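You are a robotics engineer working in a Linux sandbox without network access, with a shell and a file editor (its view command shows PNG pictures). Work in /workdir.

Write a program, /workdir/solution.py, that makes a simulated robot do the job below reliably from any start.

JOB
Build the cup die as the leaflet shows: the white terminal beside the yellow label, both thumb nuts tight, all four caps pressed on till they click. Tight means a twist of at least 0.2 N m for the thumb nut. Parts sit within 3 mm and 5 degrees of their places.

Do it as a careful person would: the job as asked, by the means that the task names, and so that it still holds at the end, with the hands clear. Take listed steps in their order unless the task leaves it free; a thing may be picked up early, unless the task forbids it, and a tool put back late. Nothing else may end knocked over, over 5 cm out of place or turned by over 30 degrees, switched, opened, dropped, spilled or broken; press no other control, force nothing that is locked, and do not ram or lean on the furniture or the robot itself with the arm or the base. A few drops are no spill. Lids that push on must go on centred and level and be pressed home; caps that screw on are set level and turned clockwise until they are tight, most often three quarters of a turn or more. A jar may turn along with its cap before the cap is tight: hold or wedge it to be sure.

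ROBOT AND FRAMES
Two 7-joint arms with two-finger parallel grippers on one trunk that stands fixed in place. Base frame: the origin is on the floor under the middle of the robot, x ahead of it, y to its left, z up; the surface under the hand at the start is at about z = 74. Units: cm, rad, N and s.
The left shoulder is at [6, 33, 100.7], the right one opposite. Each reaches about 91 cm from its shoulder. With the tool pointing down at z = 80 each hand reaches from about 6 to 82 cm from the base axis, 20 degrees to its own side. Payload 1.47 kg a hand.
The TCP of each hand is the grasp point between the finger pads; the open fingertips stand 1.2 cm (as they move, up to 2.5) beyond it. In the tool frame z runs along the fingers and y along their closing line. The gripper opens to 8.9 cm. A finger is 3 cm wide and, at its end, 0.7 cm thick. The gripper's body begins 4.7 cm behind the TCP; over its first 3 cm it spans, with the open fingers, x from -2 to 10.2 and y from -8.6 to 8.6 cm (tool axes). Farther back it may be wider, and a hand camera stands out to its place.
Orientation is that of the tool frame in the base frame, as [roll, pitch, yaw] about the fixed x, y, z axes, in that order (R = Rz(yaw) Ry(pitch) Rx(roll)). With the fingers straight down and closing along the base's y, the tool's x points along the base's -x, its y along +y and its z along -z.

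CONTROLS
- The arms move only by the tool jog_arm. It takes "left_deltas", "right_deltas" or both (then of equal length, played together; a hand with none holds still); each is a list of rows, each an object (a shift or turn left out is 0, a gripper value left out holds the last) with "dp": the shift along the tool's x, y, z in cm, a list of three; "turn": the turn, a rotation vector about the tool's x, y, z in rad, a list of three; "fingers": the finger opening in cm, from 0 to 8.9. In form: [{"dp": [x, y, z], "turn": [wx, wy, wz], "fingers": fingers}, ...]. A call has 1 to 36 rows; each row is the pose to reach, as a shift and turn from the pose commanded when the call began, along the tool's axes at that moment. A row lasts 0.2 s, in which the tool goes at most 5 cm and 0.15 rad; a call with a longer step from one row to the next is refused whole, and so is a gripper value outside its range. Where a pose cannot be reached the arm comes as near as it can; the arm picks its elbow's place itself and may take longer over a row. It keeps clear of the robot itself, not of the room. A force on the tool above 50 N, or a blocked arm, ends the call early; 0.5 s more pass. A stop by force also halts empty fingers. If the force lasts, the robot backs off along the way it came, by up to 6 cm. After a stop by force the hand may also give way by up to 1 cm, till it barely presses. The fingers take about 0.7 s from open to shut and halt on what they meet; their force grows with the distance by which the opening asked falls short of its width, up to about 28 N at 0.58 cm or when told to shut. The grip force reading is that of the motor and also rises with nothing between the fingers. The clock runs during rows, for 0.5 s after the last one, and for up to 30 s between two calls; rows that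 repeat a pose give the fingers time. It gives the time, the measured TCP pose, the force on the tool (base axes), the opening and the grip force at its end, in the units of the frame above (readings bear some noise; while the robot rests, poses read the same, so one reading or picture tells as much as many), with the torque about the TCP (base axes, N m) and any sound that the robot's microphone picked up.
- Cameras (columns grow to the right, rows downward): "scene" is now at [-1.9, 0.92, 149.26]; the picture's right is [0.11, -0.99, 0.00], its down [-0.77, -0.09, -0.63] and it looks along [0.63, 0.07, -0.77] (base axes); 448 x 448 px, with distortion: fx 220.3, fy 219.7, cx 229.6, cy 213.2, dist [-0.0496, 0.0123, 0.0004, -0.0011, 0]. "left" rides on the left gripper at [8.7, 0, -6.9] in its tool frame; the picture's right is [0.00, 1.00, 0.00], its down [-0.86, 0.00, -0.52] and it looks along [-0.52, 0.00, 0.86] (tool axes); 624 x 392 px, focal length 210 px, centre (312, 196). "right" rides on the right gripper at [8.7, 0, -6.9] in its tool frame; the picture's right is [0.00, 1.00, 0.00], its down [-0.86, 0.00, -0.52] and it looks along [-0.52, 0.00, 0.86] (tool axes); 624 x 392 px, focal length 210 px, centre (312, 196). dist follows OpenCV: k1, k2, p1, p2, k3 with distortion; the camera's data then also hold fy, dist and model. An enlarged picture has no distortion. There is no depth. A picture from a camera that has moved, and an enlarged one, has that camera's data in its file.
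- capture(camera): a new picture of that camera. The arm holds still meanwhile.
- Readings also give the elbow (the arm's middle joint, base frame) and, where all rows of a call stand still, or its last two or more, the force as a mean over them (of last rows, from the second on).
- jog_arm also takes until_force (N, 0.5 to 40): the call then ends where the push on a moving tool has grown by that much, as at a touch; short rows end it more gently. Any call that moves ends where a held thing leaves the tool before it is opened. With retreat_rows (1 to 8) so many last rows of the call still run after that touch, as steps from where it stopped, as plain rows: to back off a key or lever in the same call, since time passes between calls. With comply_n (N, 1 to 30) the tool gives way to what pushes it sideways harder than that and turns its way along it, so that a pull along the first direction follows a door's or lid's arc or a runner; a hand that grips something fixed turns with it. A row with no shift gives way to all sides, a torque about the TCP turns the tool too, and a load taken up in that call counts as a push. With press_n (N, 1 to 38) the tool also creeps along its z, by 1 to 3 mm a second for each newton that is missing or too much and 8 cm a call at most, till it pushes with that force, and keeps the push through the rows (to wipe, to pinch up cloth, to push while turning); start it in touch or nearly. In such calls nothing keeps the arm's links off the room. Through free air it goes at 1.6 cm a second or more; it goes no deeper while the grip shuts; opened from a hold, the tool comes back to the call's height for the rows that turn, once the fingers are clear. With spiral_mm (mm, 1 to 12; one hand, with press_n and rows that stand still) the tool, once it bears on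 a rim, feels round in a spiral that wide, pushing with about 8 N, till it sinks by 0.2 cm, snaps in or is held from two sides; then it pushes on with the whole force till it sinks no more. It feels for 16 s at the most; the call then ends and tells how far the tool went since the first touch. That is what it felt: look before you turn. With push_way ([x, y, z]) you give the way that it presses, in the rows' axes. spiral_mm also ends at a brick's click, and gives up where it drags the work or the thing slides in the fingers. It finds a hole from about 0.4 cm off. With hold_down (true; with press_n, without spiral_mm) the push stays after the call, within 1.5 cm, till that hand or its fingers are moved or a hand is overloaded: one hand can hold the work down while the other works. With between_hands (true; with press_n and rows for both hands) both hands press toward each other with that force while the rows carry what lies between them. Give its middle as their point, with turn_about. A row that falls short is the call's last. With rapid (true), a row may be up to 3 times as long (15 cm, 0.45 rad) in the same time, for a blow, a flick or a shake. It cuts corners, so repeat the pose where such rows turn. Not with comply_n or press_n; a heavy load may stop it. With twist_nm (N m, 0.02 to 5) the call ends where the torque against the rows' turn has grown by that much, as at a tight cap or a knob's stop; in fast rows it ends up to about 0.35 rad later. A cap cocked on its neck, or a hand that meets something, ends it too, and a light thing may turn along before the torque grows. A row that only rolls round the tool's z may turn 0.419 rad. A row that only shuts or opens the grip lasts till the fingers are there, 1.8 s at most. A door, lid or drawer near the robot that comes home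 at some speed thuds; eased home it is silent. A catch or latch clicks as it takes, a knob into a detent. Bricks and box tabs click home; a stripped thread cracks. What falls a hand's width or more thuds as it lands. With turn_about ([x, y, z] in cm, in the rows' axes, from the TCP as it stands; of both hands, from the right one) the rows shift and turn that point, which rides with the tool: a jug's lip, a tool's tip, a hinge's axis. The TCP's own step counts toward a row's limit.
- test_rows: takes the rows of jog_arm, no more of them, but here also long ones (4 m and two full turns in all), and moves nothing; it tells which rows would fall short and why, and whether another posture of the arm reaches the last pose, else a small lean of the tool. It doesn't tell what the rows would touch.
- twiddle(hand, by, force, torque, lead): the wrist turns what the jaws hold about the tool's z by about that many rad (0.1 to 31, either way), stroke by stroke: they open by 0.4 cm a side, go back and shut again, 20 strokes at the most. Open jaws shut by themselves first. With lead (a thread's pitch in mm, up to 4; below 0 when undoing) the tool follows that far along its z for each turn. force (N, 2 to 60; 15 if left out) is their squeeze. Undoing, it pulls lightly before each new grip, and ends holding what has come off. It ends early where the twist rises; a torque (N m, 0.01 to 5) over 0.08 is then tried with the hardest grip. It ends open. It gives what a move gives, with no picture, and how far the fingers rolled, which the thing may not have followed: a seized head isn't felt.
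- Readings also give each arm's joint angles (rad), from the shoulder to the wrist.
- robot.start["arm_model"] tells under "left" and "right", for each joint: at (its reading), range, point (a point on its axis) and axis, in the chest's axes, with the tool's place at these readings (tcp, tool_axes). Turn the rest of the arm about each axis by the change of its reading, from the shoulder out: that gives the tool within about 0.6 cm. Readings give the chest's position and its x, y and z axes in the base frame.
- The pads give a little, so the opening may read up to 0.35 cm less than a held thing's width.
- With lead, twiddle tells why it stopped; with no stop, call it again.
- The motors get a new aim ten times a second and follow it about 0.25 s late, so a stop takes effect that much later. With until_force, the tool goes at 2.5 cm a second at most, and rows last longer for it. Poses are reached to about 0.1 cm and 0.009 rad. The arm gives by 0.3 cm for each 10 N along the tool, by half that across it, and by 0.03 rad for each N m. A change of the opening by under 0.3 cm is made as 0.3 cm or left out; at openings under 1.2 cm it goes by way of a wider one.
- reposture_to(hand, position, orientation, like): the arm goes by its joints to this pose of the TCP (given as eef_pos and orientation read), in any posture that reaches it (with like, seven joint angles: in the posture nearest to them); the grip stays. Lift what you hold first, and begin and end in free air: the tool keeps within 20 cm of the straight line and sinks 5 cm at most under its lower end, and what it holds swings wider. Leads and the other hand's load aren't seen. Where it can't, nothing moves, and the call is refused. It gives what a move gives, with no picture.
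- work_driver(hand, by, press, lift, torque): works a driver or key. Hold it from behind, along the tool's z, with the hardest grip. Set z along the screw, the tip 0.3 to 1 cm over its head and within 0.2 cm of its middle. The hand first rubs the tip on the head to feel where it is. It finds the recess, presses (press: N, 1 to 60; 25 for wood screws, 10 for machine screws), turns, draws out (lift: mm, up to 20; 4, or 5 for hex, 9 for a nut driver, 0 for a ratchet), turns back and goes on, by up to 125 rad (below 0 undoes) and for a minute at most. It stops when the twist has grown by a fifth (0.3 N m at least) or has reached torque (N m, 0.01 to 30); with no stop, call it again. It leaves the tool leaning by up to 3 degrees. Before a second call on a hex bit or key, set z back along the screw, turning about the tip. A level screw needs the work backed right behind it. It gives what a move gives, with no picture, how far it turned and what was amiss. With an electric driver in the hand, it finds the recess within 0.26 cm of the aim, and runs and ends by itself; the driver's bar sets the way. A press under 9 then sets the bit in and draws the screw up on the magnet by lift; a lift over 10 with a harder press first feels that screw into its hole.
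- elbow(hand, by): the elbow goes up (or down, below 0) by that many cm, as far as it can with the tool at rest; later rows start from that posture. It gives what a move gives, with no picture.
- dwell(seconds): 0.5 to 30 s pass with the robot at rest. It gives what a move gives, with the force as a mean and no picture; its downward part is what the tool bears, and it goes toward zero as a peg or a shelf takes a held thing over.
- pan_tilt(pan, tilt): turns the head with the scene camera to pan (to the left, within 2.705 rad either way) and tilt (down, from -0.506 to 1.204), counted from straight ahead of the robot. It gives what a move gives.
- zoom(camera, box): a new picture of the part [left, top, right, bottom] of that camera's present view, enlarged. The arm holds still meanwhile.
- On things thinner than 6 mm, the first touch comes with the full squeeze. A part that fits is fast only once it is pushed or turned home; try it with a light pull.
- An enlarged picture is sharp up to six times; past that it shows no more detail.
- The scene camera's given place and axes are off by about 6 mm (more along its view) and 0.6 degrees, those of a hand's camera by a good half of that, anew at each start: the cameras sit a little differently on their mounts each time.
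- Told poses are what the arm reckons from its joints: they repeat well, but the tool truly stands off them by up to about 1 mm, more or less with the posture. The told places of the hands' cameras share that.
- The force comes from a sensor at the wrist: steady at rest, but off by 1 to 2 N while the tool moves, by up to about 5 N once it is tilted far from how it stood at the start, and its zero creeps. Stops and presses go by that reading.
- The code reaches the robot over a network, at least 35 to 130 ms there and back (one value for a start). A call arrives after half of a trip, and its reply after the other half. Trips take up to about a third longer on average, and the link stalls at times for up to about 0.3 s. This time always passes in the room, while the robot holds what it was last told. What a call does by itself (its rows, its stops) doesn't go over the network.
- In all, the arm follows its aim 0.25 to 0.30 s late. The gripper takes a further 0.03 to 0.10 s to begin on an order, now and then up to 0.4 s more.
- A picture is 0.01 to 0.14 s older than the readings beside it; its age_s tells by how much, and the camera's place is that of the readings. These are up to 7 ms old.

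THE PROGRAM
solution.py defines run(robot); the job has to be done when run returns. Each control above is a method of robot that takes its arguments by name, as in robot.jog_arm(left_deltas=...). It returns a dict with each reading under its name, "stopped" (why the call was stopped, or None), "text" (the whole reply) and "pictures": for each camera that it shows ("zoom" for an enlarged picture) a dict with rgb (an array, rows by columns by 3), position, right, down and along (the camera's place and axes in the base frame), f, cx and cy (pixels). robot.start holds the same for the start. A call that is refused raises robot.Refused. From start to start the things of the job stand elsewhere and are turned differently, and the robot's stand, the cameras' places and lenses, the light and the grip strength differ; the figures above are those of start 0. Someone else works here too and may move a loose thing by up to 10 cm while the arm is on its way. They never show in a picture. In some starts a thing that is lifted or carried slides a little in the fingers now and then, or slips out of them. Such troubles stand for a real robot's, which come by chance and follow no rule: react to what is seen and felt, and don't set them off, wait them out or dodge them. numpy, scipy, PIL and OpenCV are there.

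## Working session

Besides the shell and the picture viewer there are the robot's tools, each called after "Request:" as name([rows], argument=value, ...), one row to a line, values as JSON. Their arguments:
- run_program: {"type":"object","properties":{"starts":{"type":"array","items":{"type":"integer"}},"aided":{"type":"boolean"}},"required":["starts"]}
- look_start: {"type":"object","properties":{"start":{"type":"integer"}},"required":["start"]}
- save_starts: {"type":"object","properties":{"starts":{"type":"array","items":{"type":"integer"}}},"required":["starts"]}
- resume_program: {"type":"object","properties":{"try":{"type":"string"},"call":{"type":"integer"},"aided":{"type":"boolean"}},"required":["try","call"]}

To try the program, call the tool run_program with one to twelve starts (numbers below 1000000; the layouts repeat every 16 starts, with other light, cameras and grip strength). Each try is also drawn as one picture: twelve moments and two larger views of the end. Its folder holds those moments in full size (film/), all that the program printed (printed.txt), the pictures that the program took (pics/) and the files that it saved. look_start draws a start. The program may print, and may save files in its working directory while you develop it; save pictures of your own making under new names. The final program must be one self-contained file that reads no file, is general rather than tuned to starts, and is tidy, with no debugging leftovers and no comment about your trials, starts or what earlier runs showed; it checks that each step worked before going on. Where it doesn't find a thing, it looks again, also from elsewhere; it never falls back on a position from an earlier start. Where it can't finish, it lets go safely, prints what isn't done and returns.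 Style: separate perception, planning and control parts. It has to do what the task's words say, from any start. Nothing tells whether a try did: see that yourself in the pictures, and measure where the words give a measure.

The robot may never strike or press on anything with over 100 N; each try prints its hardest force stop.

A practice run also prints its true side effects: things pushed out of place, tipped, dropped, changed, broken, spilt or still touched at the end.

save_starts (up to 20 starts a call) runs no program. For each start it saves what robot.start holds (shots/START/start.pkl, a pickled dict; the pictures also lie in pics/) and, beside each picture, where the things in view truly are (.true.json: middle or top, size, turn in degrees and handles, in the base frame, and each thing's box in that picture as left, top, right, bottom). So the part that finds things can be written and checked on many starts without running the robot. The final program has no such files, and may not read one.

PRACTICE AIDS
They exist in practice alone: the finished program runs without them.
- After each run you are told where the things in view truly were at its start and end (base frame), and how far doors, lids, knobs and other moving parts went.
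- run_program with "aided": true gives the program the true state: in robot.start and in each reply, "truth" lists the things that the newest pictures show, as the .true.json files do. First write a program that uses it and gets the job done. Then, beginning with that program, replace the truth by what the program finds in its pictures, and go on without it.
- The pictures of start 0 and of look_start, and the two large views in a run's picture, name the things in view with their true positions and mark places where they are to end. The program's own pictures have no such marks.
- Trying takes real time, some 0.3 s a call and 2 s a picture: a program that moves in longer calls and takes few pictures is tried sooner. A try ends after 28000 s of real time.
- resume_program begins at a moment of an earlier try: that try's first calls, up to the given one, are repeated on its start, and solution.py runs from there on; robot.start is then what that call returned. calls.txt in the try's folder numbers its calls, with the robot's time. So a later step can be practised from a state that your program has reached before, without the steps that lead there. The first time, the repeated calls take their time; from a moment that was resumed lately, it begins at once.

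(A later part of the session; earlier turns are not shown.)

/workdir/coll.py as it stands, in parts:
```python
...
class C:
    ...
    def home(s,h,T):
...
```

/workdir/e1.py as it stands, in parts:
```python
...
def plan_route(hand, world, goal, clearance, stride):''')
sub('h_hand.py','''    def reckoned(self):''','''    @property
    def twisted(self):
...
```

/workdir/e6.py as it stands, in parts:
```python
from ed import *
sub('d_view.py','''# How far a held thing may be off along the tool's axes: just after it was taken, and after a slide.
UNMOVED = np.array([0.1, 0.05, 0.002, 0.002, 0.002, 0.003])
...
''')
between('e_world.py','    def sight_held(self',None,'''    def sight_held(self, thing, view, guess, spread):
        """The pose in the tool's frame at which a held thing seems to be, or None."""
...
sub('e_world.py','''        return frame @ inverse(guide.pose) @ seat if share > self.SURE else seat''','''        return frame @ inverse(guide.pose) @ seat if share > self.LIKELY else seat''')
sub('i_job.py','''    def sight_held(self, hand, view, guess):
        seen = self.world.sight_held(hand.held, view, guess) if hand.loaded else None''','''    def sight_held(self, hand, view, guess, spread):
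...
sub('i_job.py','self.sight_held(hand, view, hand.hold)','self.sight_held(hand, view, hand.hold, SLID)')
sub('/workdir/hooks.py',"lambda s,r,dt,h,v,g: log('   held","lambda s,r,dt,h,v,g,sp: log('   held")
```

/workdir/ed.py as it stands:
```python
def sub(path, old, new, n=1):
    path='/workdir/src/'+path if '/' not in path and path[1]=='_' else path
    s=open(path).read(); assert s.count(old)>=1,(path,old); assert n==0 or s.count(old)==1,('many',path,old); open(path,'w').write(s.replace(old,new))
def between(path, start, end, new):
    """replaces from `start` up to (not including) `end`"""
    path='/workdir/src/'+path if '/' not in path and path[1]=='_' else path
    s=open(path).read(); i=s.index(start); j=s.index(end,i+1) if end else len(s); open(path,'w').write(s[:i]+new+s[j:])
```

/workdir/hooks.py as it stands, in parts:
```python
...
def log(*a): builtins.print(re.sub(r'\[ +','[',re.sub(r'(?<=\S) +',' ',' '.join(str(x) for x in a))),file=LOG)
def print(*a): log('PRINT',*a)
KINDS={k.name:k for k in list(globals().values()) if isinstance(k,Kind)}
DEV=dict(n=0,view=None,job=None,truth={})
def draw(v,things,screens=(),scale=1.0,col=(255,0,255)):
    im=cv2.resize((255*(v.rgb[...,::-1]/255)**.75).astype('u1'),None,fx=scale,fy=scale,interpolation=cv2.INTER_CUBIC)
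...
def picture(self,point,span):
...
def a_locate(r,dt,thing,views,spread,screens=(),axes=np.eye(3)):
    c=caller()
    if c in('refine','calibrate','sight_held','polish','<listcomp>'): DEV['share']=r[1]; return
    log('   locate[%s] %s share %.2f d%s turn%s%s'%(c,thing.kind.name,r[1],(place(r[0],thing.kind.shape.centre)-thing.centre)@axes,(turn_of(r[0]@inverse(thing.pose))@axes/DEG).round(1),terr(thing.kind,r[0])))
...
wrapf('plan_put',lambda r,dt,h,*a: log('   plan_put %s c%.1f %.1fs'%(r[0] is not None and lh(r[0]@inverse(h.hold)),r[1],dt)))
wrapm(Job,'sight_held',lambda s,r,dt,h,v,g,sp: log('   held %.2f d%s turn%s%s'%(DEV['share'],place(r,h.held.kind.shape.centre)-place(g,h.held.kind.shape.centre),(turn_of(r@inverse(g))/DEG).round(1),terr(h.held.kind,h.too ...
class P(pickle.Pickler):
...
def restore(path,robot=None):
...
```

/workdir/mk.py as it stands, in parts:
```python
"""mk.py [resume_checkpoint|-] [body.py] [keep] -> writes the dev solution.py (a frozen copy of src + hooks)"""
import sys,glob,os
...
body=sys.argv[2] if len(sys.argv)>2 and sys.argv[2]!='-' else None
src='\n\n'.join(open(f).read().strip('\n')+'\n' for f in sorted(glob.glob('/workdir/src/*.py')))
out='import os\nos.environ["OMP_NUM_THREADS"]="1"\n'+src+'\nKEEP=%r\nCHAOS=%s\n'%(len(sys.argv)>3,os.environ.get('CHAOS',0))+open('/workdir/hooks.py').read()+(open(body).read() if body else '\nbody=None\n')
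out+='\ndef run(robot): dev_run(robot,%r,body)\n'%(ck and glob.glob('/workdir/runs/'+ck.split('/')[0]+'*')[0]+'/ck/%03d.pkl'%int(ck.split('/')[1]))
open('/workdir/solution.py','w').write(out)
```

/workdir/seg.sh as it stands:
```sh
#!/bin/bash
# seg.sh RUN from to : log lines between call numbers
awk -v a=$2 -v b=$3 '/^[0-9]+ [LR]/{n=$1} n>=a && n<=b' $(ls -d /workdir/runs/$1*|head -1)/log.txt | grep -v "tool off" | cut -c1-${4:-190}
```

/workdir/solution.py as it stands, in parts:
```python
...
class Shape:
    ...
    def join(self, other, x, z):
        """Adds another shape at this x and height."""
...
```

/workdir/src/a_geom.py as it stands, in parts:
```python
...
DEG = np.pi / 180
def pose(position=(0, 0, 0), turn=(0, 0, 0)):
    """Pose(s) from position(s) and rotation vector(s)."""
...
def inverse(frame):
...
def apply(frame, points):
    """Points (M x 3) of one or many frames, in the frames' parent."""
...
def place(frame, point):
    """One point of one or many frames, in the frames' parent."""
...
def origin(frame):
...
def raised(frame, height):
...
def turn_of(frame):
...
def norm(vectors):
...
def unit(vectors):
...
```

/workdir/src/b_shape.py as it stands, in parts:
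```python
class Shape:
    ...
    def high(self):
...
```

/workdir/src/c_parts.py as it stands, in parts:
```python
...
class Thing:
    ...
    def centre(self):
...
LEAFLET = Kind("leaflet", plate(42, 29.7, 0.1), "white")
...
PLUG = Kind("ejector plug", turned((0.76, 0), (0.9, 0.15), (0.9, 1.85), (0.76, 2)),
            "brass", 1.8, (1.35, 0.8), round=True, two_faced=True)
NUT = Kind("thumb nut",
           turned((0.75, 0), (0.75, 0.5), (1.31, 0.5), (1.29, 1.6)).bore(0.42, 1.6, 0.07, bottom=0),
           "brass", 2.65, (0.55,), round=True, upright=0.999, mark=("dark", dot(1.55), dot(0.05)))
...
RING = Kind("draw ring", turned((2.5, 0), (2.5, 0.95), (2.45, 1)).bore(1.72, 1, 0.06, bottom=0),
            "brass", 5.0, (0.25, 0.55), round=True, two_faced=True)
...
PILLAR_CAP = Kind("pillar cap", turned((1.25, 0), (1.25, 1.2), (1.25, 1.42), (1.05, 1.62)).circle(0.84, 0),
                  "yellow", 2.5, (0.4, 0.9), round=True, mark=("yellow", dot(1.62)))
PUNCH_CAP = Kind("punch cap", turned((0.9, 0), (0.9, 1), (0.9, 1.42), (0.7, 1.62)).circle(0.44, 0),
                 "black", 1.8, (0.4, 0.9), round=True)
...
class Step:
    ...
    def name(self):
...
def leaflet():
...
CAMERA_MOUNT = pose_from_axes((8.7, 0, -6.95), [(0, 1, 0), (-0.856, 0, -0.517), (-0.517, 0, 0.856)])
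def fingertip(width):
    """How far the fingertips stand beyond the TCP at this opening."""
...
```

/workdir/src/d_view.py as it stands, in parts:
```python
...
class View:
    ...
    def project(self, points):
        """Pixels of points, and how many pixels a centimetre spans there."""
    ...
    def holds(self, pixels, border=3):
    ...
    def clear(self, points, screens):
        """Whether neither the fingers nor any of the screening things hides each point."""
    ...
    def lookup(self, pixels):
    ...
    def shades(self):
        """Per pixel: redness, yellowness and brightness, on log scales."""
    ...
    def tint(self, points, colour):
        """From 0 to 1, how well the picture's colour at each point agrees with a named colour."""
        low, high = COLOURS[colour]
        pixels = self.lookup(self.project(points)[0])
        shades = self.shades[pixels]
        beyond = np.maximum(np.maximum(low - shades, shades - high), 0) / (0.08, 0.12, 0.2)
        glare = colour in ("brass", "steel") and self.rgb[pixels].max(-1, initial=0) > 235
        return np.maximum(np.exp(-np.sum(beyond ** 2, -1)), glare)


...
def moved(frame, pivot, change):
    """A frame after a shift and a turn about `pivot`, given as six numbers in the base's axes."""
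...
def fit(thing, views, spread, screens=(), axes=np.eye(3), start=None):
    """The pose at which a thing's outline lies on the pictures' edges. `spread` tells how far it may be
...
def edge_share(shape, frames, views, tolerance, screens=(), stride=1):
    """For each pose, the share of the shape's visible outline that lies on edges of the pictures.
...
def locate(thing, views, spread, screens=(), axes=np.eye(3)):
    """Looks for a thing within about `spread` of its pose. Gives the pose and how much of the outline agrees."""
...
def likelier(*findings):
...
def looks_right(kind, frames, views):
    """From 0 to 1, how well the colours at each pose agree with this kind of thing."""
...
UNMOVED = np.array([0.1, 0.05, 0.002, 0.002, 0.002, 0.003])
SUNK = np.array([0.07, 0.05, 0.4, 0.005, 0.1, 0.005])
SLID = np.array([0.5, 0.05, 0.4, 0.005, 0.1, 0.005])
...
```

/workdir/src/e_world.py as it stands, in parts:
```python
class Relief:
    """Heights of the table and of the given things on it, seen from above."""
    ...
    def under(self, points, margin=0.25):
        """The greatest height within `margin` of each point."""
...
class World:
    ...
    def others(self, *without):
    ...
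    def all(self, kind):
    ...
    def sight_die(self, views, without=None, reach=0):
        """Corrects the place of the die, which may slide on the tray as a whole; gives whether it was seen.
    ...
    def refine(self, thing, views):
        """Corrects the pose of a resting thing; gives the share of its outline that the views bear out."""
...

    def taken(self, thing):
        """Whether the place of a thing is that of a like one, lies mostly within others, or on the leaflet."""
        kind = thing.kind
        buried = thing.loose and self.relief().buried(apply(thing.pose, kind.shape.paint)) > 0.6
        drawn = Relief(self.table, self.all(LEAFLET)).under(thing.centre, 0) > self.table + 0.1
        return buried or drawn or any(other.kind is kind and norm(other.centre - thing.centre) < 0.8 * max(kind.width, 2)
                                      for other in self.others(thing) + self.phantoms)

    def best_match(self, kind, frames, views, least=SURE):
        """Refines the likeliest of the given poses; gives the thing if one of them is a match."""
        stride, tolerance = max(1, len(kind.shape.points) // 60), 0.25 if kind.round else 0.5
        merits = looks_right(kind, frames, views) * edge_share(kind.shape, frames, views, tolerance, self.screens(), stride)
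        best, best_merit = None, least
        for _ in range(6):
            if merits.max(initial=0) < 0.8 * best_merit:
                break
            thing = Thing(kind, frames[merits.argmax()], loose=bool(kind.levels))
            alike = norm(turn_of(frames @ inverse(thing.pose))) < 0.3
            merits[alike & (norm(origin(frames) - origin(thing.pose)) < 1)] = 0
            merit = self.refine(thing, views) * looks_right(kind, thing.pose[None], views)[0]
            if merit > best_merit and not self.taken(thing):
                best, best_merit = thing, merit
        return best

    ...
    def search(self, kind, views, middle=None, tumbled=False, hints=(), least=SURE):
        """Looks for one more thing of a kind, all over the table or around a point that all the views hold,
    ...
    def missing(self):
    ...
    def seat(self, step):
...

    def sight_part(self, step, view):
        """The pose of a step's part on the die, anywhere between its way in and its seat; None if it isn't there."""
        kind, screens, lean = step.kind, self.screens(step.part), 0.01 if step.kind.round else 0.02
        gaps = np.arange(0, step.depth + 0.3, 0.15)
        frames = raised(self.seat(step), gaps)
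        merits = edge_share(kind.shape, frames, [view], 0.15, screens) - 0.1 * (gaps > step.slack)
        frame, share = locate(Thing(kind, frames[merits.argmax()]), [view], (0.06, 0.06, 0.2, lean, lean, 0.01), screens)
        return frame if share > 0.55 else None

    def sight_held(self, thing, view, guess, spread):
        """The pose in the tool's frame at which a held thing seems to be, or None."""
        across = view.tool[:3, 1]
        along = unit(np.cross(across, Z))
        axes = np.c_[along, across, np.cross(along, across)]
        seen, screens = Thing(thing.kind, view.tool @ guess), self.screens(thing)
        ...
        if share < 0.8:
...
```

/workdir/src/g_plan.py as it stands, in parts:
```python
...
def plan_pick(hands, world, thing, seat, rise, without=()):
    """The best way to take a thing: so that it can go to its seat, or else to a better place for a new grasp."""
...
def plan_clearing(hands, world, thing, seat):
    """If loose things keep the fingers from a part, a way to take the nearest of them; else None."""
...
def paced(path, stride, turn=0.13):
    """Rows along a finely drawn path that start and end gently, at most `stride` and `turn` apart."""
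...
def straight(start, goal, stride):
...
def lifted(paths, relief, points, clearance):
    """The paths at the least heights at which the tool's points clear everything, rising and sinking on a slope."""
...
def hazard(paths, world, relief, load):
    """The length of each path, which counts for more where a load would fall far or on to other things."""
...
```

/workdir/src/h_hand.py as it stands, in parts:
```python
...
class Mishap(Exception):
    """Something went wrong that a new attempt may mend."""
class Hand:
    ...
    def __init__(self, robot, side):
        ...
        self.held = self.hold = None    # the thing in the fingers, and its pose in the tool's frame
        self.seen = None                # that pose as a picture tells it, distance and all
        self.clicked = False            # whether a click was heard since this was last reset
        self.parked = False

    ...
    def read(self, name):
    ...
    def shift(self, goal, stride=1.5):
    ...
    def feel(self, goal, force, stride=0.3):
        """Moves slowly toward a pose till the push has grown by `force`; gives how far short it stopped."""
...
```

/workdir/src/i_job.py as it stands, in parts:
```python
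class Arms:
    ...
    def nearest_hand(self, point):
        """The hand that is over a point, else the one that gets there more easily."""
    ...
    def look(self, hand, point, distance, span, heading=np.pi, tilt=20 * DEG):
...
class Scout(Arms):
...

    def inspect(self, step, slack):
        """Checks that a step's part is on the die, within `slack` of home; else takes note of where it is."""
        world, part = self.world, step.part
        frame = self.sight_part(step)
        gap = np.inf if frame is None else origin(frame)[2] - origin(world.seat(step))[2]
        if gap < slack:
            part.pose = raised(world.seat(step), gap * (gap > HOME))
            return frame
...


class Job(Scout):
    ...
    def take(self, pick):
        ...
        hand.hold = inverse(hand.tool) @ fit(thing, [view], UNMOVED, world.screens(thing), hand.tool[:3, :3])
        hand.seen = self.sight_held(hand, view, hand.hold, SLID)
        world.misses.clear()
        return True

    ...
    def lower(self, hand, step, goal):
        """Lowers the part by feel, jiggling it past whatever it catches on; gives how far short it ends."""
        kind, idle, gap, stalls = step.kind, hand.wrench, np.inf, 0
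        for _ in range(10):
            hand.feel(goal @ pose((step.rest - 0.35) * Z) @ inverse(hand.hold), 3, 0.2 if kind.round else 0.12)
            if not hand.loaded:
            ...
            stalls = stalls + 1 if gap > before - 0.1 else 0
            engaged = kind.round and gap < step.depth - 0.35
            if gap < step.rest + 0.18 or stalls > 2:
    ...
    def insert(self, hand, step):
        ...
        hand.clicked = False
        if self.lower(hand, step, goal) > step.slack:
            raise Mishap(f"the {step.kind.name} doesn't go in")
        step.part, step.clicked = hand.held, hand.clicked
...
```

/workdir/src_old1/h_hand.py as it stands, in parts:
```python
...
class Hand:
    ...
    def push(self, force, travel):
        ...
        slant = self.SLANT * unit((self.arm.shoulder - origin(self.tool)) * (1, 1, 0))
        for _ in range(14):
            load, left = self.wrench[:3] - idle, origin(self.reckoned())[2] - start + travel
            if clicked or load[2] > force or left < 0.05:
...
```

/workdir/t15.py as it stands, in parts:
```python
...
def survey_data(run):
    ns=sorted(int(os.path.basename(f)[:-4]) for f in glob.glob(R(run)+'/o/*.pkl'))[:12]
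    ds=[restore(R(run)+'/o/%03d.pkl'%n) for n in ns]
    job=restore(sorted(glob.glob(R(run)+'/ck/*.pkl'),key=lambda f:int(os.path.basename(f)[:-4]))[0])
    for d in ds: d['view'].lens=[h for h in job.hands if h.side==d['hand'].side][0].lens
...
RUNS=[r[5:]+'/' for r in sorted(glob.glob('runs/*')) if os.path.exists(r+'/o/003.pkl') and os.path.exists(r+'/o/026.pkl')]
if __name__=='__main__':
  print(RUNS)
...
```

```bash
cd /workdir && cat > e7.py <<'E'
from ed import *
sub('d_view.py','SUNK = np.array([0.07,','SUNK = np.array([0.045,')
between('e_world.py','    def sight_held(self',None,'''    def sight_held(self, thing, view):
        """The pose in the tool's frame at which a held thing seems to be, or None."""
        across = view.tool[:3, 1]
        along = unit(np.cross(across, Z))
        axes, screens = np.c_[along, across, np.cross(along, across)], self.screens(thing)
        frame, share = locate(thing, [view], SLID / 5, screens, axes)
        if share < 0.8:
            frame, share = likelier((frame, share), locate(thing, [view], SLID, screens, axes))
        return inverse(view.tool) @ fit(thing, [view], SUNK, screens, axes, frame) if share > self.SURE else None
''')
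between('e_world.py','    def sight_part(self','    def sight_held','''    def sight_part(self, step, views):
        """The pose of a step's part on the die, anywhere between its way in and its seat; None if it isn't there."""
        kind, screens, lean = step.kind, self.screens(step.part), 0.01 if step.kind.round else 0.02
        gaps, aside = np.arange(0, step.depth + 0.3, 0.15), 0.06 * len(views)
        frames = raised(self.seat(step), gaps)
        merits = edge_share(kind.shape, frames, views, 0.15, screens) - 0.1 * (gaps > step.slack)
        findings = [locate(Thing(kind, frame), views, (aside, aside, 0.2, lean, lean, 0.01), screens)
                    for frame in frames[sorted({0, merits.argmax()})]]
        frame, share = likelier(*findings)
        return frame if share > 0.55 else None

''')
sub('h_hand.py','''        self.seen = None                # that pose as a picture tells it, distance and all
''','')
between('i_job.py','    def sight_held(self','    def inspect(','''    def sight_held(self, hand, view):
        hand.held.pose = hand.tool @ hand.hold
        seen = self.world.sight_held(hand.held, view) if hand.loaded else None
        if seen is None:
            raise Mishap(f"the {hand.held.kind.name} isn't in the fingers as it was")
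        return seen

    def check_hold(self, hand, view):
        """Follows how the held thing has slid in the fingers; gives by how much."""
        seen = self.sight_held(hand, view)
        before, after = (apply(frame, hand.held.kind.shape.points) for frame in (hand.hold, seen))
        slide = norm(np.cross(after - before, unit(before - origin(CAMERA_MOUNT)))).max()
        if slide > 0.1:
            hand.hold, hand.held.pose = seen, hand.tool @ seen
        return slide

    def sight_part(self, step, slack):
        """Looks for a step's part on the die, from where the hand is, and from the sides unless it is within
        `slack` of home. Gives its pose or None, and its height over its seat."""
        world, shape, views = self.world, step.kind.shape, []
        middle, span = place(world.seat(step), shape.centre), 8 + 5 * shape.radius
        hand = self.nearest_hand(middle)
        for turn in (0, 1, -1):
            if not turn and norm((origin(hand.tool) - middle)[:2]) < 3 + shape.radius:
                top = origin(world.seat(step))[2] + max(step.depth, shape.high[2])
                rise = top + 2 - place(hand.tool, fingertip(hand.width) * Z)[2]
                hand.shift(raised(hand.tool, max(rise, 0)))
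                views.append(hand.picture(middle, span))
            else:
                views.append(self.look(hand, middle, 20 + shape.radius, span, np.pi + turn, 10 * DEG))
            world.sight_die(views, without=step.part)
            frame = world.sight_part(step, views)
            gap = np.inf if frame is None else origin(frame)[2] - origin(world.seat(step))[2]
            if gap < slack:
                break
        return frame, gap

''')
sub('i_job.py','''        frame = self.sight_part(step)
        gap = np.inf if frame is None else origin(frame)[2] - origin(world.seat(step))[2]
        if gap < slack:
            part.pose''','''        frame, gap = self.sight_part(step, slack)
        if gap < slack:
            part.pose''')
sub('i_job.py','''        hand.seen = self.sight_held(hand, view, hand.hold, SLID)
''','''        self.sight_held(hand, view)
''')
sub('i_job.py','engaged = kind.round and gap < step.depth - 0.35','engaged = kind.round and gap < 0.7 * step.depth')
sub('/workdir/hooks.py',"""lambda s,r,dt,h,v,g,sp: log('   held %.2f d%s turn%s%s'%(DEV['share'],place(r,h.held.kind.shape.centre)-place(g,h.held.kind.shape.centre),(turn_of(r@inverse(g))/DEG)""","""lambda s,r,dt,h,v: log('   held %.2f d%s turn%s%s'%(DEV['share'],place(r,h.held.kind.shape.centre)-place(h.hold,h.held.kind.shape.centre),(turn_of(r@inverse(h.hold))/DEG)""")
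sub('/workdir/hooks.py',"if c in('refine','calibrate','sight_held','polish','<listcomp>'): DEV['share']=r[1]; return","if c in('refine','calibrate','sight_held','polish'): DEV['share']=r[1]; return")
E
python e7.py; python --version; ./seg.sh 026_start59 598 650 | grep -v '^[0-9]* [LR] [0-9]*r f8.9'; ./seg.sh 026_start61 515 560 | grep -v '^[0-9]* [LR] [0-9]*r f8.9'
```

```text
Python 3.13.15
   locate[sight_die] die share 0.72 d[-0.04 -0.61 -0. ] turn[-0. 0. 0.3]
   review missing [] 4s
=== right punch cap (checkpoint 599, real 3094s)
   plan_pick right cost 1.3 direct True p[58.42 0.27 89.59] head -150 tilt 0 hold [-0. 0. 3.4] 1.9s
   refine punch cap merit 0.92 at [58.59 0.34 86.81] lean 0.7
602 R 5r f3.2 p[58.63 0.31 90.72] F[0.8 0.9 0.1] w3.24
   refine punch cap merit 0.71 at [58.56 0.34 86.68] lean 0.7
   search punch cap [58.43 0.27 86.56] lean 0 31.1s
   scrutinise punch cap True 49s
   plan_pick right cost 2.4 direct True p[58.41 0.27 89.15] head 110 tilt 0 hold [0. 0. 3.4] 2.0s
   refine punch cap merit 0.90 at [58.45 0.24 86.57] lean 0.1
616 R 5r f3.2 p[58.52 0.18 90.41] F[0.7 0.5 0.1] w3.15
   refine punch cap merit 0.76 at [58.46 0.27 86.57] lean 0.2
618 R 3r p[58.52 0.2 90.33] F[0.9 0.6 0.3] w3.15
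619 R 4r until_=5 p[58.53 0.2 89.12] F[1. 0.6 0.2] w3.15
620 R 1r f0.0 p[58.54 0.21 89.24] F[0.8 0.8 0.2] w1.79
   held 0.53 d[0.02 -0. -0.01] turn[-0. 0.6 -0. ]
   plan_put p[58.41 0.29 89.09] head 135 tilt -0 c1.1 0.1s
622 R 10r p[58.4 0.21 92.3 ] F[0.6 0.7 -0.3] w1.79
   held 0.81 d[-0.11 0.01 0.11] turn[0.2 -0.4 -0. ]
   locate[sight_die] die share 0.84 d[0.11 -0.11 -0. ] turn[-0. 0. 0.2]
   locate[sight_seat] cup punch share 0.42 d[-0.03 0.05 0. ] turn[-0. 0. 0.]
624 R 4r p[58.65 0.09 90.54] F[0.8 0.5 0.2] w1.79
   held 0.71 d[-0.08 0. 0.08] turn[0.1 -0.2 -0. ]
626 R 10r until_=3 p[58.6 0.16 89.87] F[0.5 0.8 -0.2] w1.79 STOP 7: touch
PRINT gap 0.76 [-0.3 0.3 -0.4 0.02 -0.02 0. ]
627 R 20r p[58.59 0.08 89.65] F[0. 2.4 -0.4] w1.79
628 R 6r until_=3 p[58.57 0.09 89.21] F[0.8 1.6 0.3] w1.79 STOP 5: touch
PRINT gap 0.10 [0. 1.1 0.1 -0.02 0.01 0. ]
629 R 1r f2.6 p[58.58 0.05 89.2 ] F[0.7 0.9 0.1] w2.65
630 R 4r p[58.63 0.07 91.91] F[0.8 0.8 -0.6] w2.65
   locate[sight_die] die share 0.73 d[0.04 -0.1 -0. ] turn[0. 0. 0.1]
   locate[sight_part] punch cap share 0.86 d[-0.06 0.11 -0.15] turn[0. -0.3 0. ]
   part [-0.11 -0.05 0.15]
632 R 1r f0.0 p[58.64 0.06 91.89] F[0.6 0.8 -0.3] w0.00
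633 R 6r p[58.66 0.05 91.29] F[0.9 0.7 -0.1] w0.00
634 R 12r until_=3 p[58.7 0.08 89.93] F[0.7 0.7 0.8] w0.00 STOP 11: touch
635 R 4r p[58.72 0.12 89.91] F[-0.8 0.5 5.7] w0.00
636 R 4r p[58.7 0.11 89.9 ] F[0.2 1.3 10.7] w0.00
637 R 4r p[58.68 0.11 89.89] F[0.6 0.7 15.3] w0.00
638 R 4r p[58.64 0.11 89.86] F[0.8 0.9 20.6] w0.00
639 R 4r p[58.61 0.07 89.77] F[1.7 1.5 24.1] w0.00 | heard: snap
640 R 6r p[58.56 0.02 89.8 ] F[0.5 0.8 1.9] w0.00
PRINT pressed -0.035848830995661274 True
641 R 4r p[58.57 -0.01 91.87] F[0.7 0.5 -0.3] w0.00
   locate[sight_die] die share 0.82 d[-0.02 0.12 -0. ] turn[0. -0. -0.1]
   locate[sight_part] punch cap share 0.78 d[-0.08 0.05 -0.22] turn[0.1 0. -0. ]
   part [-0.05 -0.08 -0.07]
643 R 9r p[52.58 -3.68 100.03] F[0.4 0.9 -0.3] w0.00
644 R repostu p[29.99 -52.05 104.07] F[0.7 1.1 -0.2] w0.00
PRINT The cup die is built.
=== end (checkpoint 644, real 3284s)
515 R 27r p[53.7 -14.96 92.46] F[0. -0.8 -0.1] w1.76
   held 0.95 d[-0.04 -0. 0.05] turn[0. 0. -0.]
   locate[sight_die] die share 0.65 d[-0. 0.3 -0. ] turn[0. 0. -0.4]
   locate[sight_seat] cup punch share 0.41 d[0.03 -0.25 0. ] turn[0.8 0.2 0. ]
517 R 4r p[53.63 -14.54 90.64] F[-0.1 -0.5 0. ] w1.76
   held 0.94 d[-0.02 -0. 0.02] turn[0.1 0.1 -0. ]
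519 R 10r until_=3 p[53.67 -14.56 90.14] F[0.1 -0.5 0.2] w1.76 STOP 6: touch
PRINT gap 0.91 [0.2 0. 0.2 -0.01 0. -0.01]
520 R 20r p[53.63 -14.55 90.14] F[-0.7 -1.1 4.1] w1.76
521 R 6r until_=3 p[53.56 -14.54 90.15] F[-0.2 -0.7 0.7] w1.76 STOP 3: touch
PRINT gap 0.92 [-0.1 -0.2 0.7 -0.02 -0.01 -0.01]
522 R 20r p[53.77 -14.51 90.18] F[0.7 -0.1 3.2] w1.76
523 R 6r until_=3 p[53.71 -14.56 90.18] F[-0.1 0.1 0.6] w1.76 STOP 4: touch
PRINT gap 0.95 [0. 0.6 0.6 -0.06 -0.01 -0.02]
524 R 10r press_=10 spiral=4 p[53.66 -15.17 89.23] F[-0.5 -0.2 1.3] w1.76 STOP 10: it sank and bears again, or is held from two sides | the right tool went since the first touch: [-0.09, -0.
525 R 5r until_=3 p[53.66 -15.08 89.22] F[-0.6 -0.9 0.3] w1.76 STOP 4: touch
PRINT gap -0.01 [-0.5 -0.4 0.3 -0.02 0.02 -0.02]
526 R 1r f2.6 p[53.76 -15.08 89.21] F[-0.2 -0.5 0.1] w2.56
527 R 4r p[53.67 -15.1 91.88] F[0.2 -0.5 0.2] w2.56
   locate[sight_die] die share 0.57 d[0. -0.07 -0. ] turn[-0. -0. -0.]
   locate[sight_part] punch cap share 0.96 d[0.08 -0.22 -0.05] turn[0.2 0. 0. ]
   part [0.22 0.08 0.25]
529 R 1r f0.0 p[53.67 -15.1 91.85] F[0.1 -0.6 0.2] w0.00
530 R 6r p[53.75 -14.98 91.37] F[-0.1 -0.6 0.1] w0.00
531 R 12r until_=3 p[53.77 -14.97 89.92] F[-0.1 -0.7 0.5] w0.00 STOP 11: touch
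532 R 4r p[53.8 -14.97 89.9 ] F[-1.1 -1.7 6.5] w0.00
533 R 4r p[53.8 -14.98 89.88] F[-1.9 -1.7 13.6] w0.00
534 R 4r p[53.79 -15. 89.87] F[-0.8 -1.1 18.4] w0.00
535 R 4r p[53.74 -15. 89.75] F[-2. -1.1 24.2] w0.00 | heard: snap
536 R 5r p[53.76 -14.98 89.78] F[0.7 -0.8 2.8] w0.00
PRINT pressed -0.09092376041982675 True
537 R 4r p[53.71 -14.98 91.84] F[0. -0.5 0.1] w0.00
   locate[sight_die] die share 0.63 d[0. 0.18 -0. ] turn[-0. -0. -0.1]
   locate[sight_part] punch cap share 0.86 d[0.11 -0.15 0.32] turn[-0.5 0.7 -0. ]
   part [0.16 0.1 0.62]
=== MISHAP right punch cap: it isn't home (checkpoint 538, real 2839s)
PRINT right punch cap: it isn't home
539 R 4r until_=15 p[53.72 -14.99 92.85] F[-0.2 -0.6 0.1] w0.00
   locate[sight_die] die share 0.74 d[-0.04 -0.36 -0. ] turn[0. -0. -0.]
   review missing [] 4s
=== right punch cap (checkpoint 549, real 2859s)
   locate[sight_die] die share 0.87 d[0.03 0. -0. ] turn[0. -0. -0.1]
   locate[sight_part] punch cap share 0.93 d[0.01 -0.12 -0.08] turn[-0.2 -0.3 0. ]
   part [0.12 0.01 -0.08]
552 R repostu p[29.98 -52.02 104.09] F[0.1 -0.7 0.1] w8.83
PRINT The cup die is built.
=== end (checkpoint 552, real 2867s)
```

```bash
cd /workdir && cat > t24.py <<'E'
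from t15 import *
def survey14(run):
    ns=sorted(int(os.path.basename(f)[:-4]) for f in glob.glob(R(run)+'/o/*.pkl'))[:14]
    ds=[restore(R(run)+'/o/%03d.pkl'%n) for n in ns]
    job=restore(sorted(glob.glob(R(run)+'/ck/*.pkl'),key=lambda f:int(os.path.basename(f)[:-4]))[0])
    for d in ds: d['view'].lens=[h for h in job.hands if h.side==d['hand'].side][0].lens
    return job,[d['view'] for d in ds]
if __name__=='__main__':
    job,views=survey14('026_start58'); W=job.world
    ph=W.all(PLUG); W.things=[t for t in W.things if t.kind is not PLUG]
    for t in ph+[Thing(PLUG,pose((49.55,y,75.3)),True) for y in(-37.3,-32.3)]:
        pre=edge_share(PLUG.shape,t.pose[None],views,.25,W.screens(),1)[0]; s=W.refine(t,views); print(t.centre,pre,s,looks_right(PLUG,t.pose[None],views),W.taken(t))
    ims=[]
    for v in views:
        px,sc=v.project(np.array([52,-38,76.]))
        if v.holds(px,20):
            im=draw(v,W.things,W.screens(),3); c=(px*3).astype(int); im=cv2.copyMakeBorder(im,300,300,400,400,0)[c[1]:c[1]+600,c[0]:c[0]+800]; ims.append(im)
            p=np.array([[49.55,-37.3,76.3],[49.55,-37.3,77.3]]); print(v.shades[v.lookup(v.project(p)[0])],v.rgb[v.lookup(v.project(p)[0])],v.lens.grey)
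    cv2.imwrite('v/m.jpg',np.hstack(ims[:2]))
E
python t24.py
```

```text
[ 42.44 -16.    75.12] 0.9614799233876785 0.9322205775020131 [1.] False
[ 57.6  -41.64  76.32] 0.6888452164369593 0.5302341115194823 [1.] False
[ 49.63 -37.01  76.32] 0.6972826203621466 0.8096715467100236 [0.2] False
[ 49.62 -32.34  76.32] 6.607023749431578e-20 4.672636376999307e-236 [0.] False
[[0.05 0.5  0.86]
 [0.04 0.48 0.86]] [[206.88 192.75 102.25]
 [207.5  194.75 105.69]] [1.02 1.   0.89]
```

View /workdir/v/m.jpg

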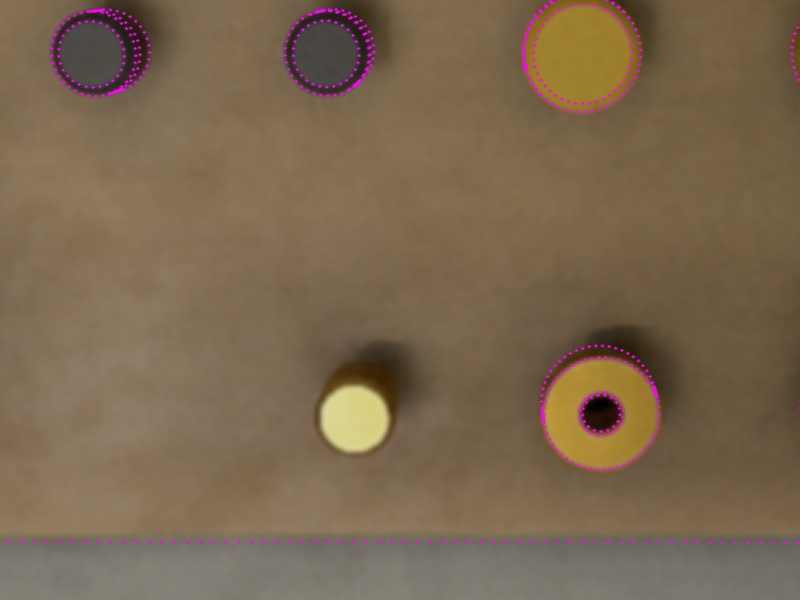

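```bash
cd /workdir && cat > e8.py <<'E'
from ed import *
sub('d_view.py','''        shades = self.shades[pixels]
''','''        shades = self.shades[pixels]
        if colour == "brass":       # it pales where it gleams
            shades = shades * (1 + 1.3 * np.maximum(shades[..., 2:] - 0.4, 0))
''')
between('e_world.py','    def taken(self','    def best_match','''    def taken(self, thing):
        """Whether the place of a thing is that of a like one, lies within others, or on the leaflet."""
        kind, relief = thing.kind, self.relief()
        inside = kind.round and relief.under(thing.centre, 0) > thing.centre[2] + 0.3
        buried = thing.loose and (inside or relief.buried(apply(thing.pose, kind.shape.paint)) > 0.6)
        drawn = Relief(self.table, self.all(LEAFLET)).under(thing.centre, 0) > self.table + 0.1
        alike = [other for other in self.others(thing) + self.phantoms if other.kind is kind]
        return buried or drawn or any(norm(other.centre - thing.centre) < 0.8 * max(kind.width, 2) for other in alike)

''')
E
python e8.py; grep -n "taken" src/*.py
```

```text
src/d_view.py:344:# How far a held thing may be off, along the pads, across them and downward: just after it was taken,
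src/e_world.py:134:    def taken(self, thing):
src/e_world.py:155:            if merit > best_merit and not self.taken(thing):
src/e_world.py:196:            if not self.taken(pillar):
src/e_world.py:238:        """A part that is taken for loose, but sits in this step's place; or None."""
src/g_plan.py:90:    """A thing's pose in the tool's frame once the fingers have squared it up and taken it to the middle."""
src/i_job.py:307:        """Sets the held part down on a free place, from which it can be taken anew."""
```

```bash
cd /workdir && cat > e9.py <<'E'
from ed import *
between('e_world.py','    def taken(self','    def best_match','''    def taken(self, thing):
        """Whether the place of a thing is that of another one, lies mostly within others, or on the leaflet."""
        def clashes(other):
            gap = norm(other.centre - thing.centre)
            if other.kind is kind:
                return gap < 0.8 * max(kind.width, 2)
            return other.loose and other.kind.round and gap < 0.9

        kind = thing.kind
        buried = thing.loose and self.relief().buried(apply(thing.pose, kind.shape.paint)) > 0.6
        drawn = Relief(self.table, self.all(LEAFLET)).under(thing.centre, 0) > self.table + 0.1
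        return buried or drawn or any(map(clashes, self.others(thing) + self.phantoms))

''')
E
python e9.py; cat > t25.py <<'E'
from t24 import *
for r in sorted(glob.glob('runs/026*')):
    job,views=survey14(r[5:]+'/'); W=job.world; old=list(W.things)
    small=(RING,NUT,PILLAR_CAP,PLUG,PUNCH_CAP)
    W.things=[t for t in W.things if t.kind not in small]; out=[]
    for kind in W.missing():
        t=W.search(kind,views)
        if t is None: out.append(kind.name+' NONE'); continue
        same=min(norm(o.centre-t.centre) for o in old if o.kind is kind)
        out.append('%s %.2f/%.2f%s'%(kind.name.split()[-1],edge_share(kind.shape,t.pose[None],views,.07,W.screens(t))[0],looks_right(kind,t.pose[None],views)[0],' NEW%s'%t.centre if same>.5 else ''))
    print(r[-2:],*out,flush=True)
E
time python t25.py
```

```text
49 ring 0.89/1.00 ring 0.77/0.99 nut 0.89/1.00 nut 0.73/0.93 cap 0.81/1.00 cap 0.80/1.00 plug 0.65/0.81 plug 0.70/0.71 cap 0.67/0.90 cap 0.74/0.83
51 ring 0.82/1.00 ring 0.76/0.89 nut 0.77/1.00 nut 0.69/0.92 cap 0.82/1.00 cap 0.70/1.00 plug 0.72/0.90 plug 0.69/0.89 cap 0.64/0.92 cap 0.57/0.93
54 ring 0.89/1.00 ring 0.90/1.00 nut 0.80/0.97 nut 0.78/0.96 cap 0.86/1.00 cap 0.85/1.00 plug 0.78/0.94 plug 0.73/0.73 cap 0.96/1.00 cap 0.79/0.91
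58 ring 0.90/1.00 ring 0.84/1.00 nut 0.91/0.97 nut 0.88/0.96 cap 0.96/1.00 cap 0.89/1.00 plug 0.82/1.00 plug 0.81/0.56 NEW[ 49.63 -37.01  76.32] cap 0.95/0.91 cap 0.73/0.89
59 ring 0.91/1.00 ring 0.89/1.00 nut 0.76/1.00 nut 0.71/0.99 cap 0.79/0.97 cap 0.72/1.00 plug 0.69/0.96 plug 0.75/0.83 cap 0.86/0.98 cap 0.58/0.86
60 ring 0.90/1.00 ring 0.67/0.85 nut 0.81/0.98 nut 0.80/0.93 cap 0.88/1.00 cap 0.84/1.00 plug 0.79/0.89 ejector plug NONE cap 0.93/1.00 cap 0.75/0.90
61 ring 0.89/1.00 ring 0.89/1.00 nut 0.90/1.00 nut 0.85/0.98 cap 0.91/1.00 cap 0.87/1.00 plug 0.81/0.91 plug 0.73/0.99 cap 0.97/0.99 cap 0.82/0.93
63 ring 0.81/1.00 ring 0.76/1.00 nut 0.76/0.99 nut 0.69/0.99 cap 0.78/1.00 cap 0.78/1.00 plug 0.70/0.94 plug 0.67/0.67 cap 0.77/0.98 cap 0.72/0.91
real	2m50.638s
user	2m49.061s
sys	0m0.295s
```

```bash
cd /workdir && cat > t26.py <<'E'
from t24 import *
for run in ('026_start60','026_start58','026_start63'):
    job,views=survey14(run+'/'); W=job.world
    plugs=W.all(PLUG) if '58' not in run else [Thing(PLUG,pose((49.63,-37.01,75.32)),True)]
    for t in plugs:
        print(run,t.centre,edge_share(PLUG.shape,t.pose[None],views,.07,W.screens(t)),looks_right(PLUG,t.pose[None],views))
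        for v in views:
            px,sc=v.project(t.centre)
            if v.holds(px,5):
                p=np.array([t.centre+Z]); print('   ',px,v.shades[v.lookup(v.project(p)[0])],v.rgb[v.lookup(v.project(p)[0])],looks_right(PLUG,t.pose[None],[v]),v.clear(p,W.screens(t)))
E
python t26.py
```

```text
026_start60 [ 54.65 -22.05  76.19] [0.79] [0.88]
    [438.24 256.1 ] [[ 0.28  1.18 -0.15]] [[109.    85.94  23.03]] [1.] [ True]
    [ 39.92 257.72] [[0.06 0.46 0.8 ]] [[244.62 240.88 144.12]] [0.76] [ True]
026_start60 [45.28  1.94 74.99] [0.54] [0.64]
    [505.73  98.12] [[0.29 1.11 0.13]] [[134.12 100.44  29.55]] [0.56] [ True]
    [483.42 380.23] [[0.28 1.06 0.53]] [[188.12 143.5   45.34]] [0.51] [ True]
    [ 66.96 106.99] [[0.26 1.02 0.61]] [[212.88 171.    56.72]] [0.81] [ True]
    [ 91.52 383.14] [[0.05 0.43 0.68]] [[253.88 254.25 156.  ]] [0.67] [ True]
026_start58 [ 49.63 -37.01  76.32] [0.81] [0.56]
    [263.94 321.58] [[0.03 0.44 0.86]] [[206.62 197.12 111.  ]] [0.56] [ True]
026_start63 [ 54.46 -21.93  76.27] [0.7] [0.94]
    [437.43 252.7 ] [[ 0.28  1.16 -0.12]] [[108.31  86.31  24.7 ]] [1.] [ True]
    [ 43.34 255.89] [[0.11 0.6  0.85]] [[249.25 237.62 128.25]] [0.87] [ True]
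026_start63 [45.15 -0.31 75.07] [0.68] [0.67]
    [538.47 100.72] [[0.29 1.13 0.03]] [[122.62  97.5   28.84]] [0.81] [ True]
    [514.89 377.95] [[0.28 1.05 0.4 ]] [[171.12 137.    45.25]] [0.79] [ True]
    [103.43 102.55] [[0.27 1.02 0.64]] [[227.   184.12  64.12]] [0.66] [ True]
    [124.64 379.73] [[0.07 0.39 0.72]] [[254.25 253.88 169.5 ]] [0.38] [ True]
```

```bash
cd /workdir && cat > e10.py <<'E'
from ed import *
sub('i_job.py','''        if self.lower(hand, step, goal) > step.slack:
''','''        falls_home = step.kind.round and step.fit == "sliding"
        if self.lower(hand, step, goal) > (step.depth / 2 if falls_home else step.slack):
''')
sub('i_job.py','''        for _ in range(10):
            hand.feel(goal''','''        for _ in range(14):
            hand.feel(goal''')
E
python e10.py; awk 'length>120 {print FILENAME":"FNR": "$0}' src/*.py
```

```text
src/d_view.py:332:         for scatter, tolerance, kept in ((0.3, 0.3, 50), (0.2, 0.25, 25), (0.15, 0.2, 12), (0.1, 0.15, 8), (0.05, 0.1, 3)):
src/e_world.py:150:         merits = looks_right(kind, frames, views) * edge_share(kind.shape, frames, views, tolerance, self.screens(), stride)
src/g_plan.py:318:         paths = paths[np.argsort(hazard(lifted(paths, relief, load, clearance), world, relief, load) + 50 * overreach)[:24]]
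src/g_plan.py:323:     return np.concatenate([straight(start, path[0], 0.6 * stride), paced(path, stride), straight(path[-1], goal, 0.6 * stride)])
src/h_hand.py:73:         """Moves through the poses, one a row, and sets the fingers in the last rows; gives whether it got to the end."""
src/i_job.py:245:         pick = plan_pick(self.hands, world, thing, seat, step.depth + 2.5) or plan_clearing(self.hands, world, thing, seat)
src/i_job.py:370:             goal = moved(goal, origin(hand.tool), np.clip((hand.wrench - idle) * (0.05, 0.05, 0, 0, 0, 0.03), -0.1, 0.1))
```

```bash
cd /workdir && cat > e11.py <<'E'
from ed import *
sub('d_view.py','''        for scatter, tolerance, kept in ((0.3, 0.3, 50), (0.2, 0.25, 25), (0.15, 0.2, 12), (0.1, 0.15, 8), (0.05, 0.1, 3)):
''','''        stages = (0.3, 0.3, 50), (0.2, 0.25, 25), (0.15, 0.2, 12), (0.1, 0.15, 8), (0.05, 0.1, 3)
        for scatter, tolerance, kept in stages:
''')
sub('e_world.py','''        merits = looks_right(kind, frames, views) * edge_share(kind.shape, frames, views, tolerance, self.screens(), stride)
''','''        merits = edge_share(kind.shape, frames, views, tolerance, self.screens(), stride)
        merits *= looks_right(kind, frames, views)
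''')
sub('g_plan.py','''        paths = paths[np.argsort(hazard(lifted(paths, relief, load, clearance), world, relief, load) + 50 * overreach)[:24]]
''','''        risks = hazard(lifted(paths, relief, load, clearance), world, relief, load) + 50 * overreach
        paths = paths[np.argsort(risks)[:24]]
''')
sub('g_plan.py','''    return np.concatenate([straight(start, path[0], 0.6 * stride), paced(path, stride), straight(path[-1], goal, 0.6 * stride)])
''','''    return np.r_[straight(start, path[0], 0.6 * stride), paced(path, stride), straight(path[-1], goal, 0.6 * stride)]
''')
sub('h_hand.py','''"""Moves through the poses, one a row, and sets the fingers in the last rows; gives whether it got to the end."""''','''"""Moves through the poses, one a row, and sets the fingers in the last rows; gives whether it got there."""''')
sub('i_job.py','''        pick = plan_pick(self.hands, world, thing, seat, step.depth + 2.5) or plan_clearing(self.hands, world, thing, seat)
''','''        pick = plan_pick(self.hands, world, thing, seat, step.depth + 2.5)
        pick = pick or plan_clearing(self.hands, world, thing, seat)
''')
sub('i_job.py','''            goal = moved(goal, origin(hand.tool), np.clip((hand.wrench - idle) * (0.05, 0.05, 0, 0, 0, 0.03), -0.1, 0.1))
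''','''            give = np.clip((hand.wrench - idle) * (0.05, 0.05, 0, 0, 0, 0.03), -0.1, 0.1)
            goal = moved(goal, origin(hand.tool), give)
''')
E
python e11.py; awk 'length>120 {print FILENAME":"FNR": "$0}' src/*.py
cat > final.py <<'E'
"""writes the final solution.py from src, without the dev prints"""
import glob,re
src='\n\n'.join(open(f).read().strip('\n')+'\n' for f in sorted(glob.glob('/workdir/src/*.py')))
src,n=re.subn(r'\n +print\("(gap|pressed)[^\n]*','',src)
open('/workdir/solution.py','w').write(src); compile(src,'solution','exec'); print(n,'dev prints removed;',src.count('\n'),'lines')
E
python final.py && (python -m pyflakes solution.py 2>&1 | head); grep -n "print(" solution.py; CHAOS=0 python mk.py - - keep; df -h /workdir | tail -1; du -sh runs
```

```text
2 dev prints removed; 2149 lines
python3.13: No module named pyflakes
1737:                print(f"looking: {mishap}")
2125:                print(f"{name}: {mishap}")
2145:        print("Not done: " + ", ".join(missing) if missing else "The cup die is built.")
/dev/vda        252G   13G   69G  16% /
12G	runs
```

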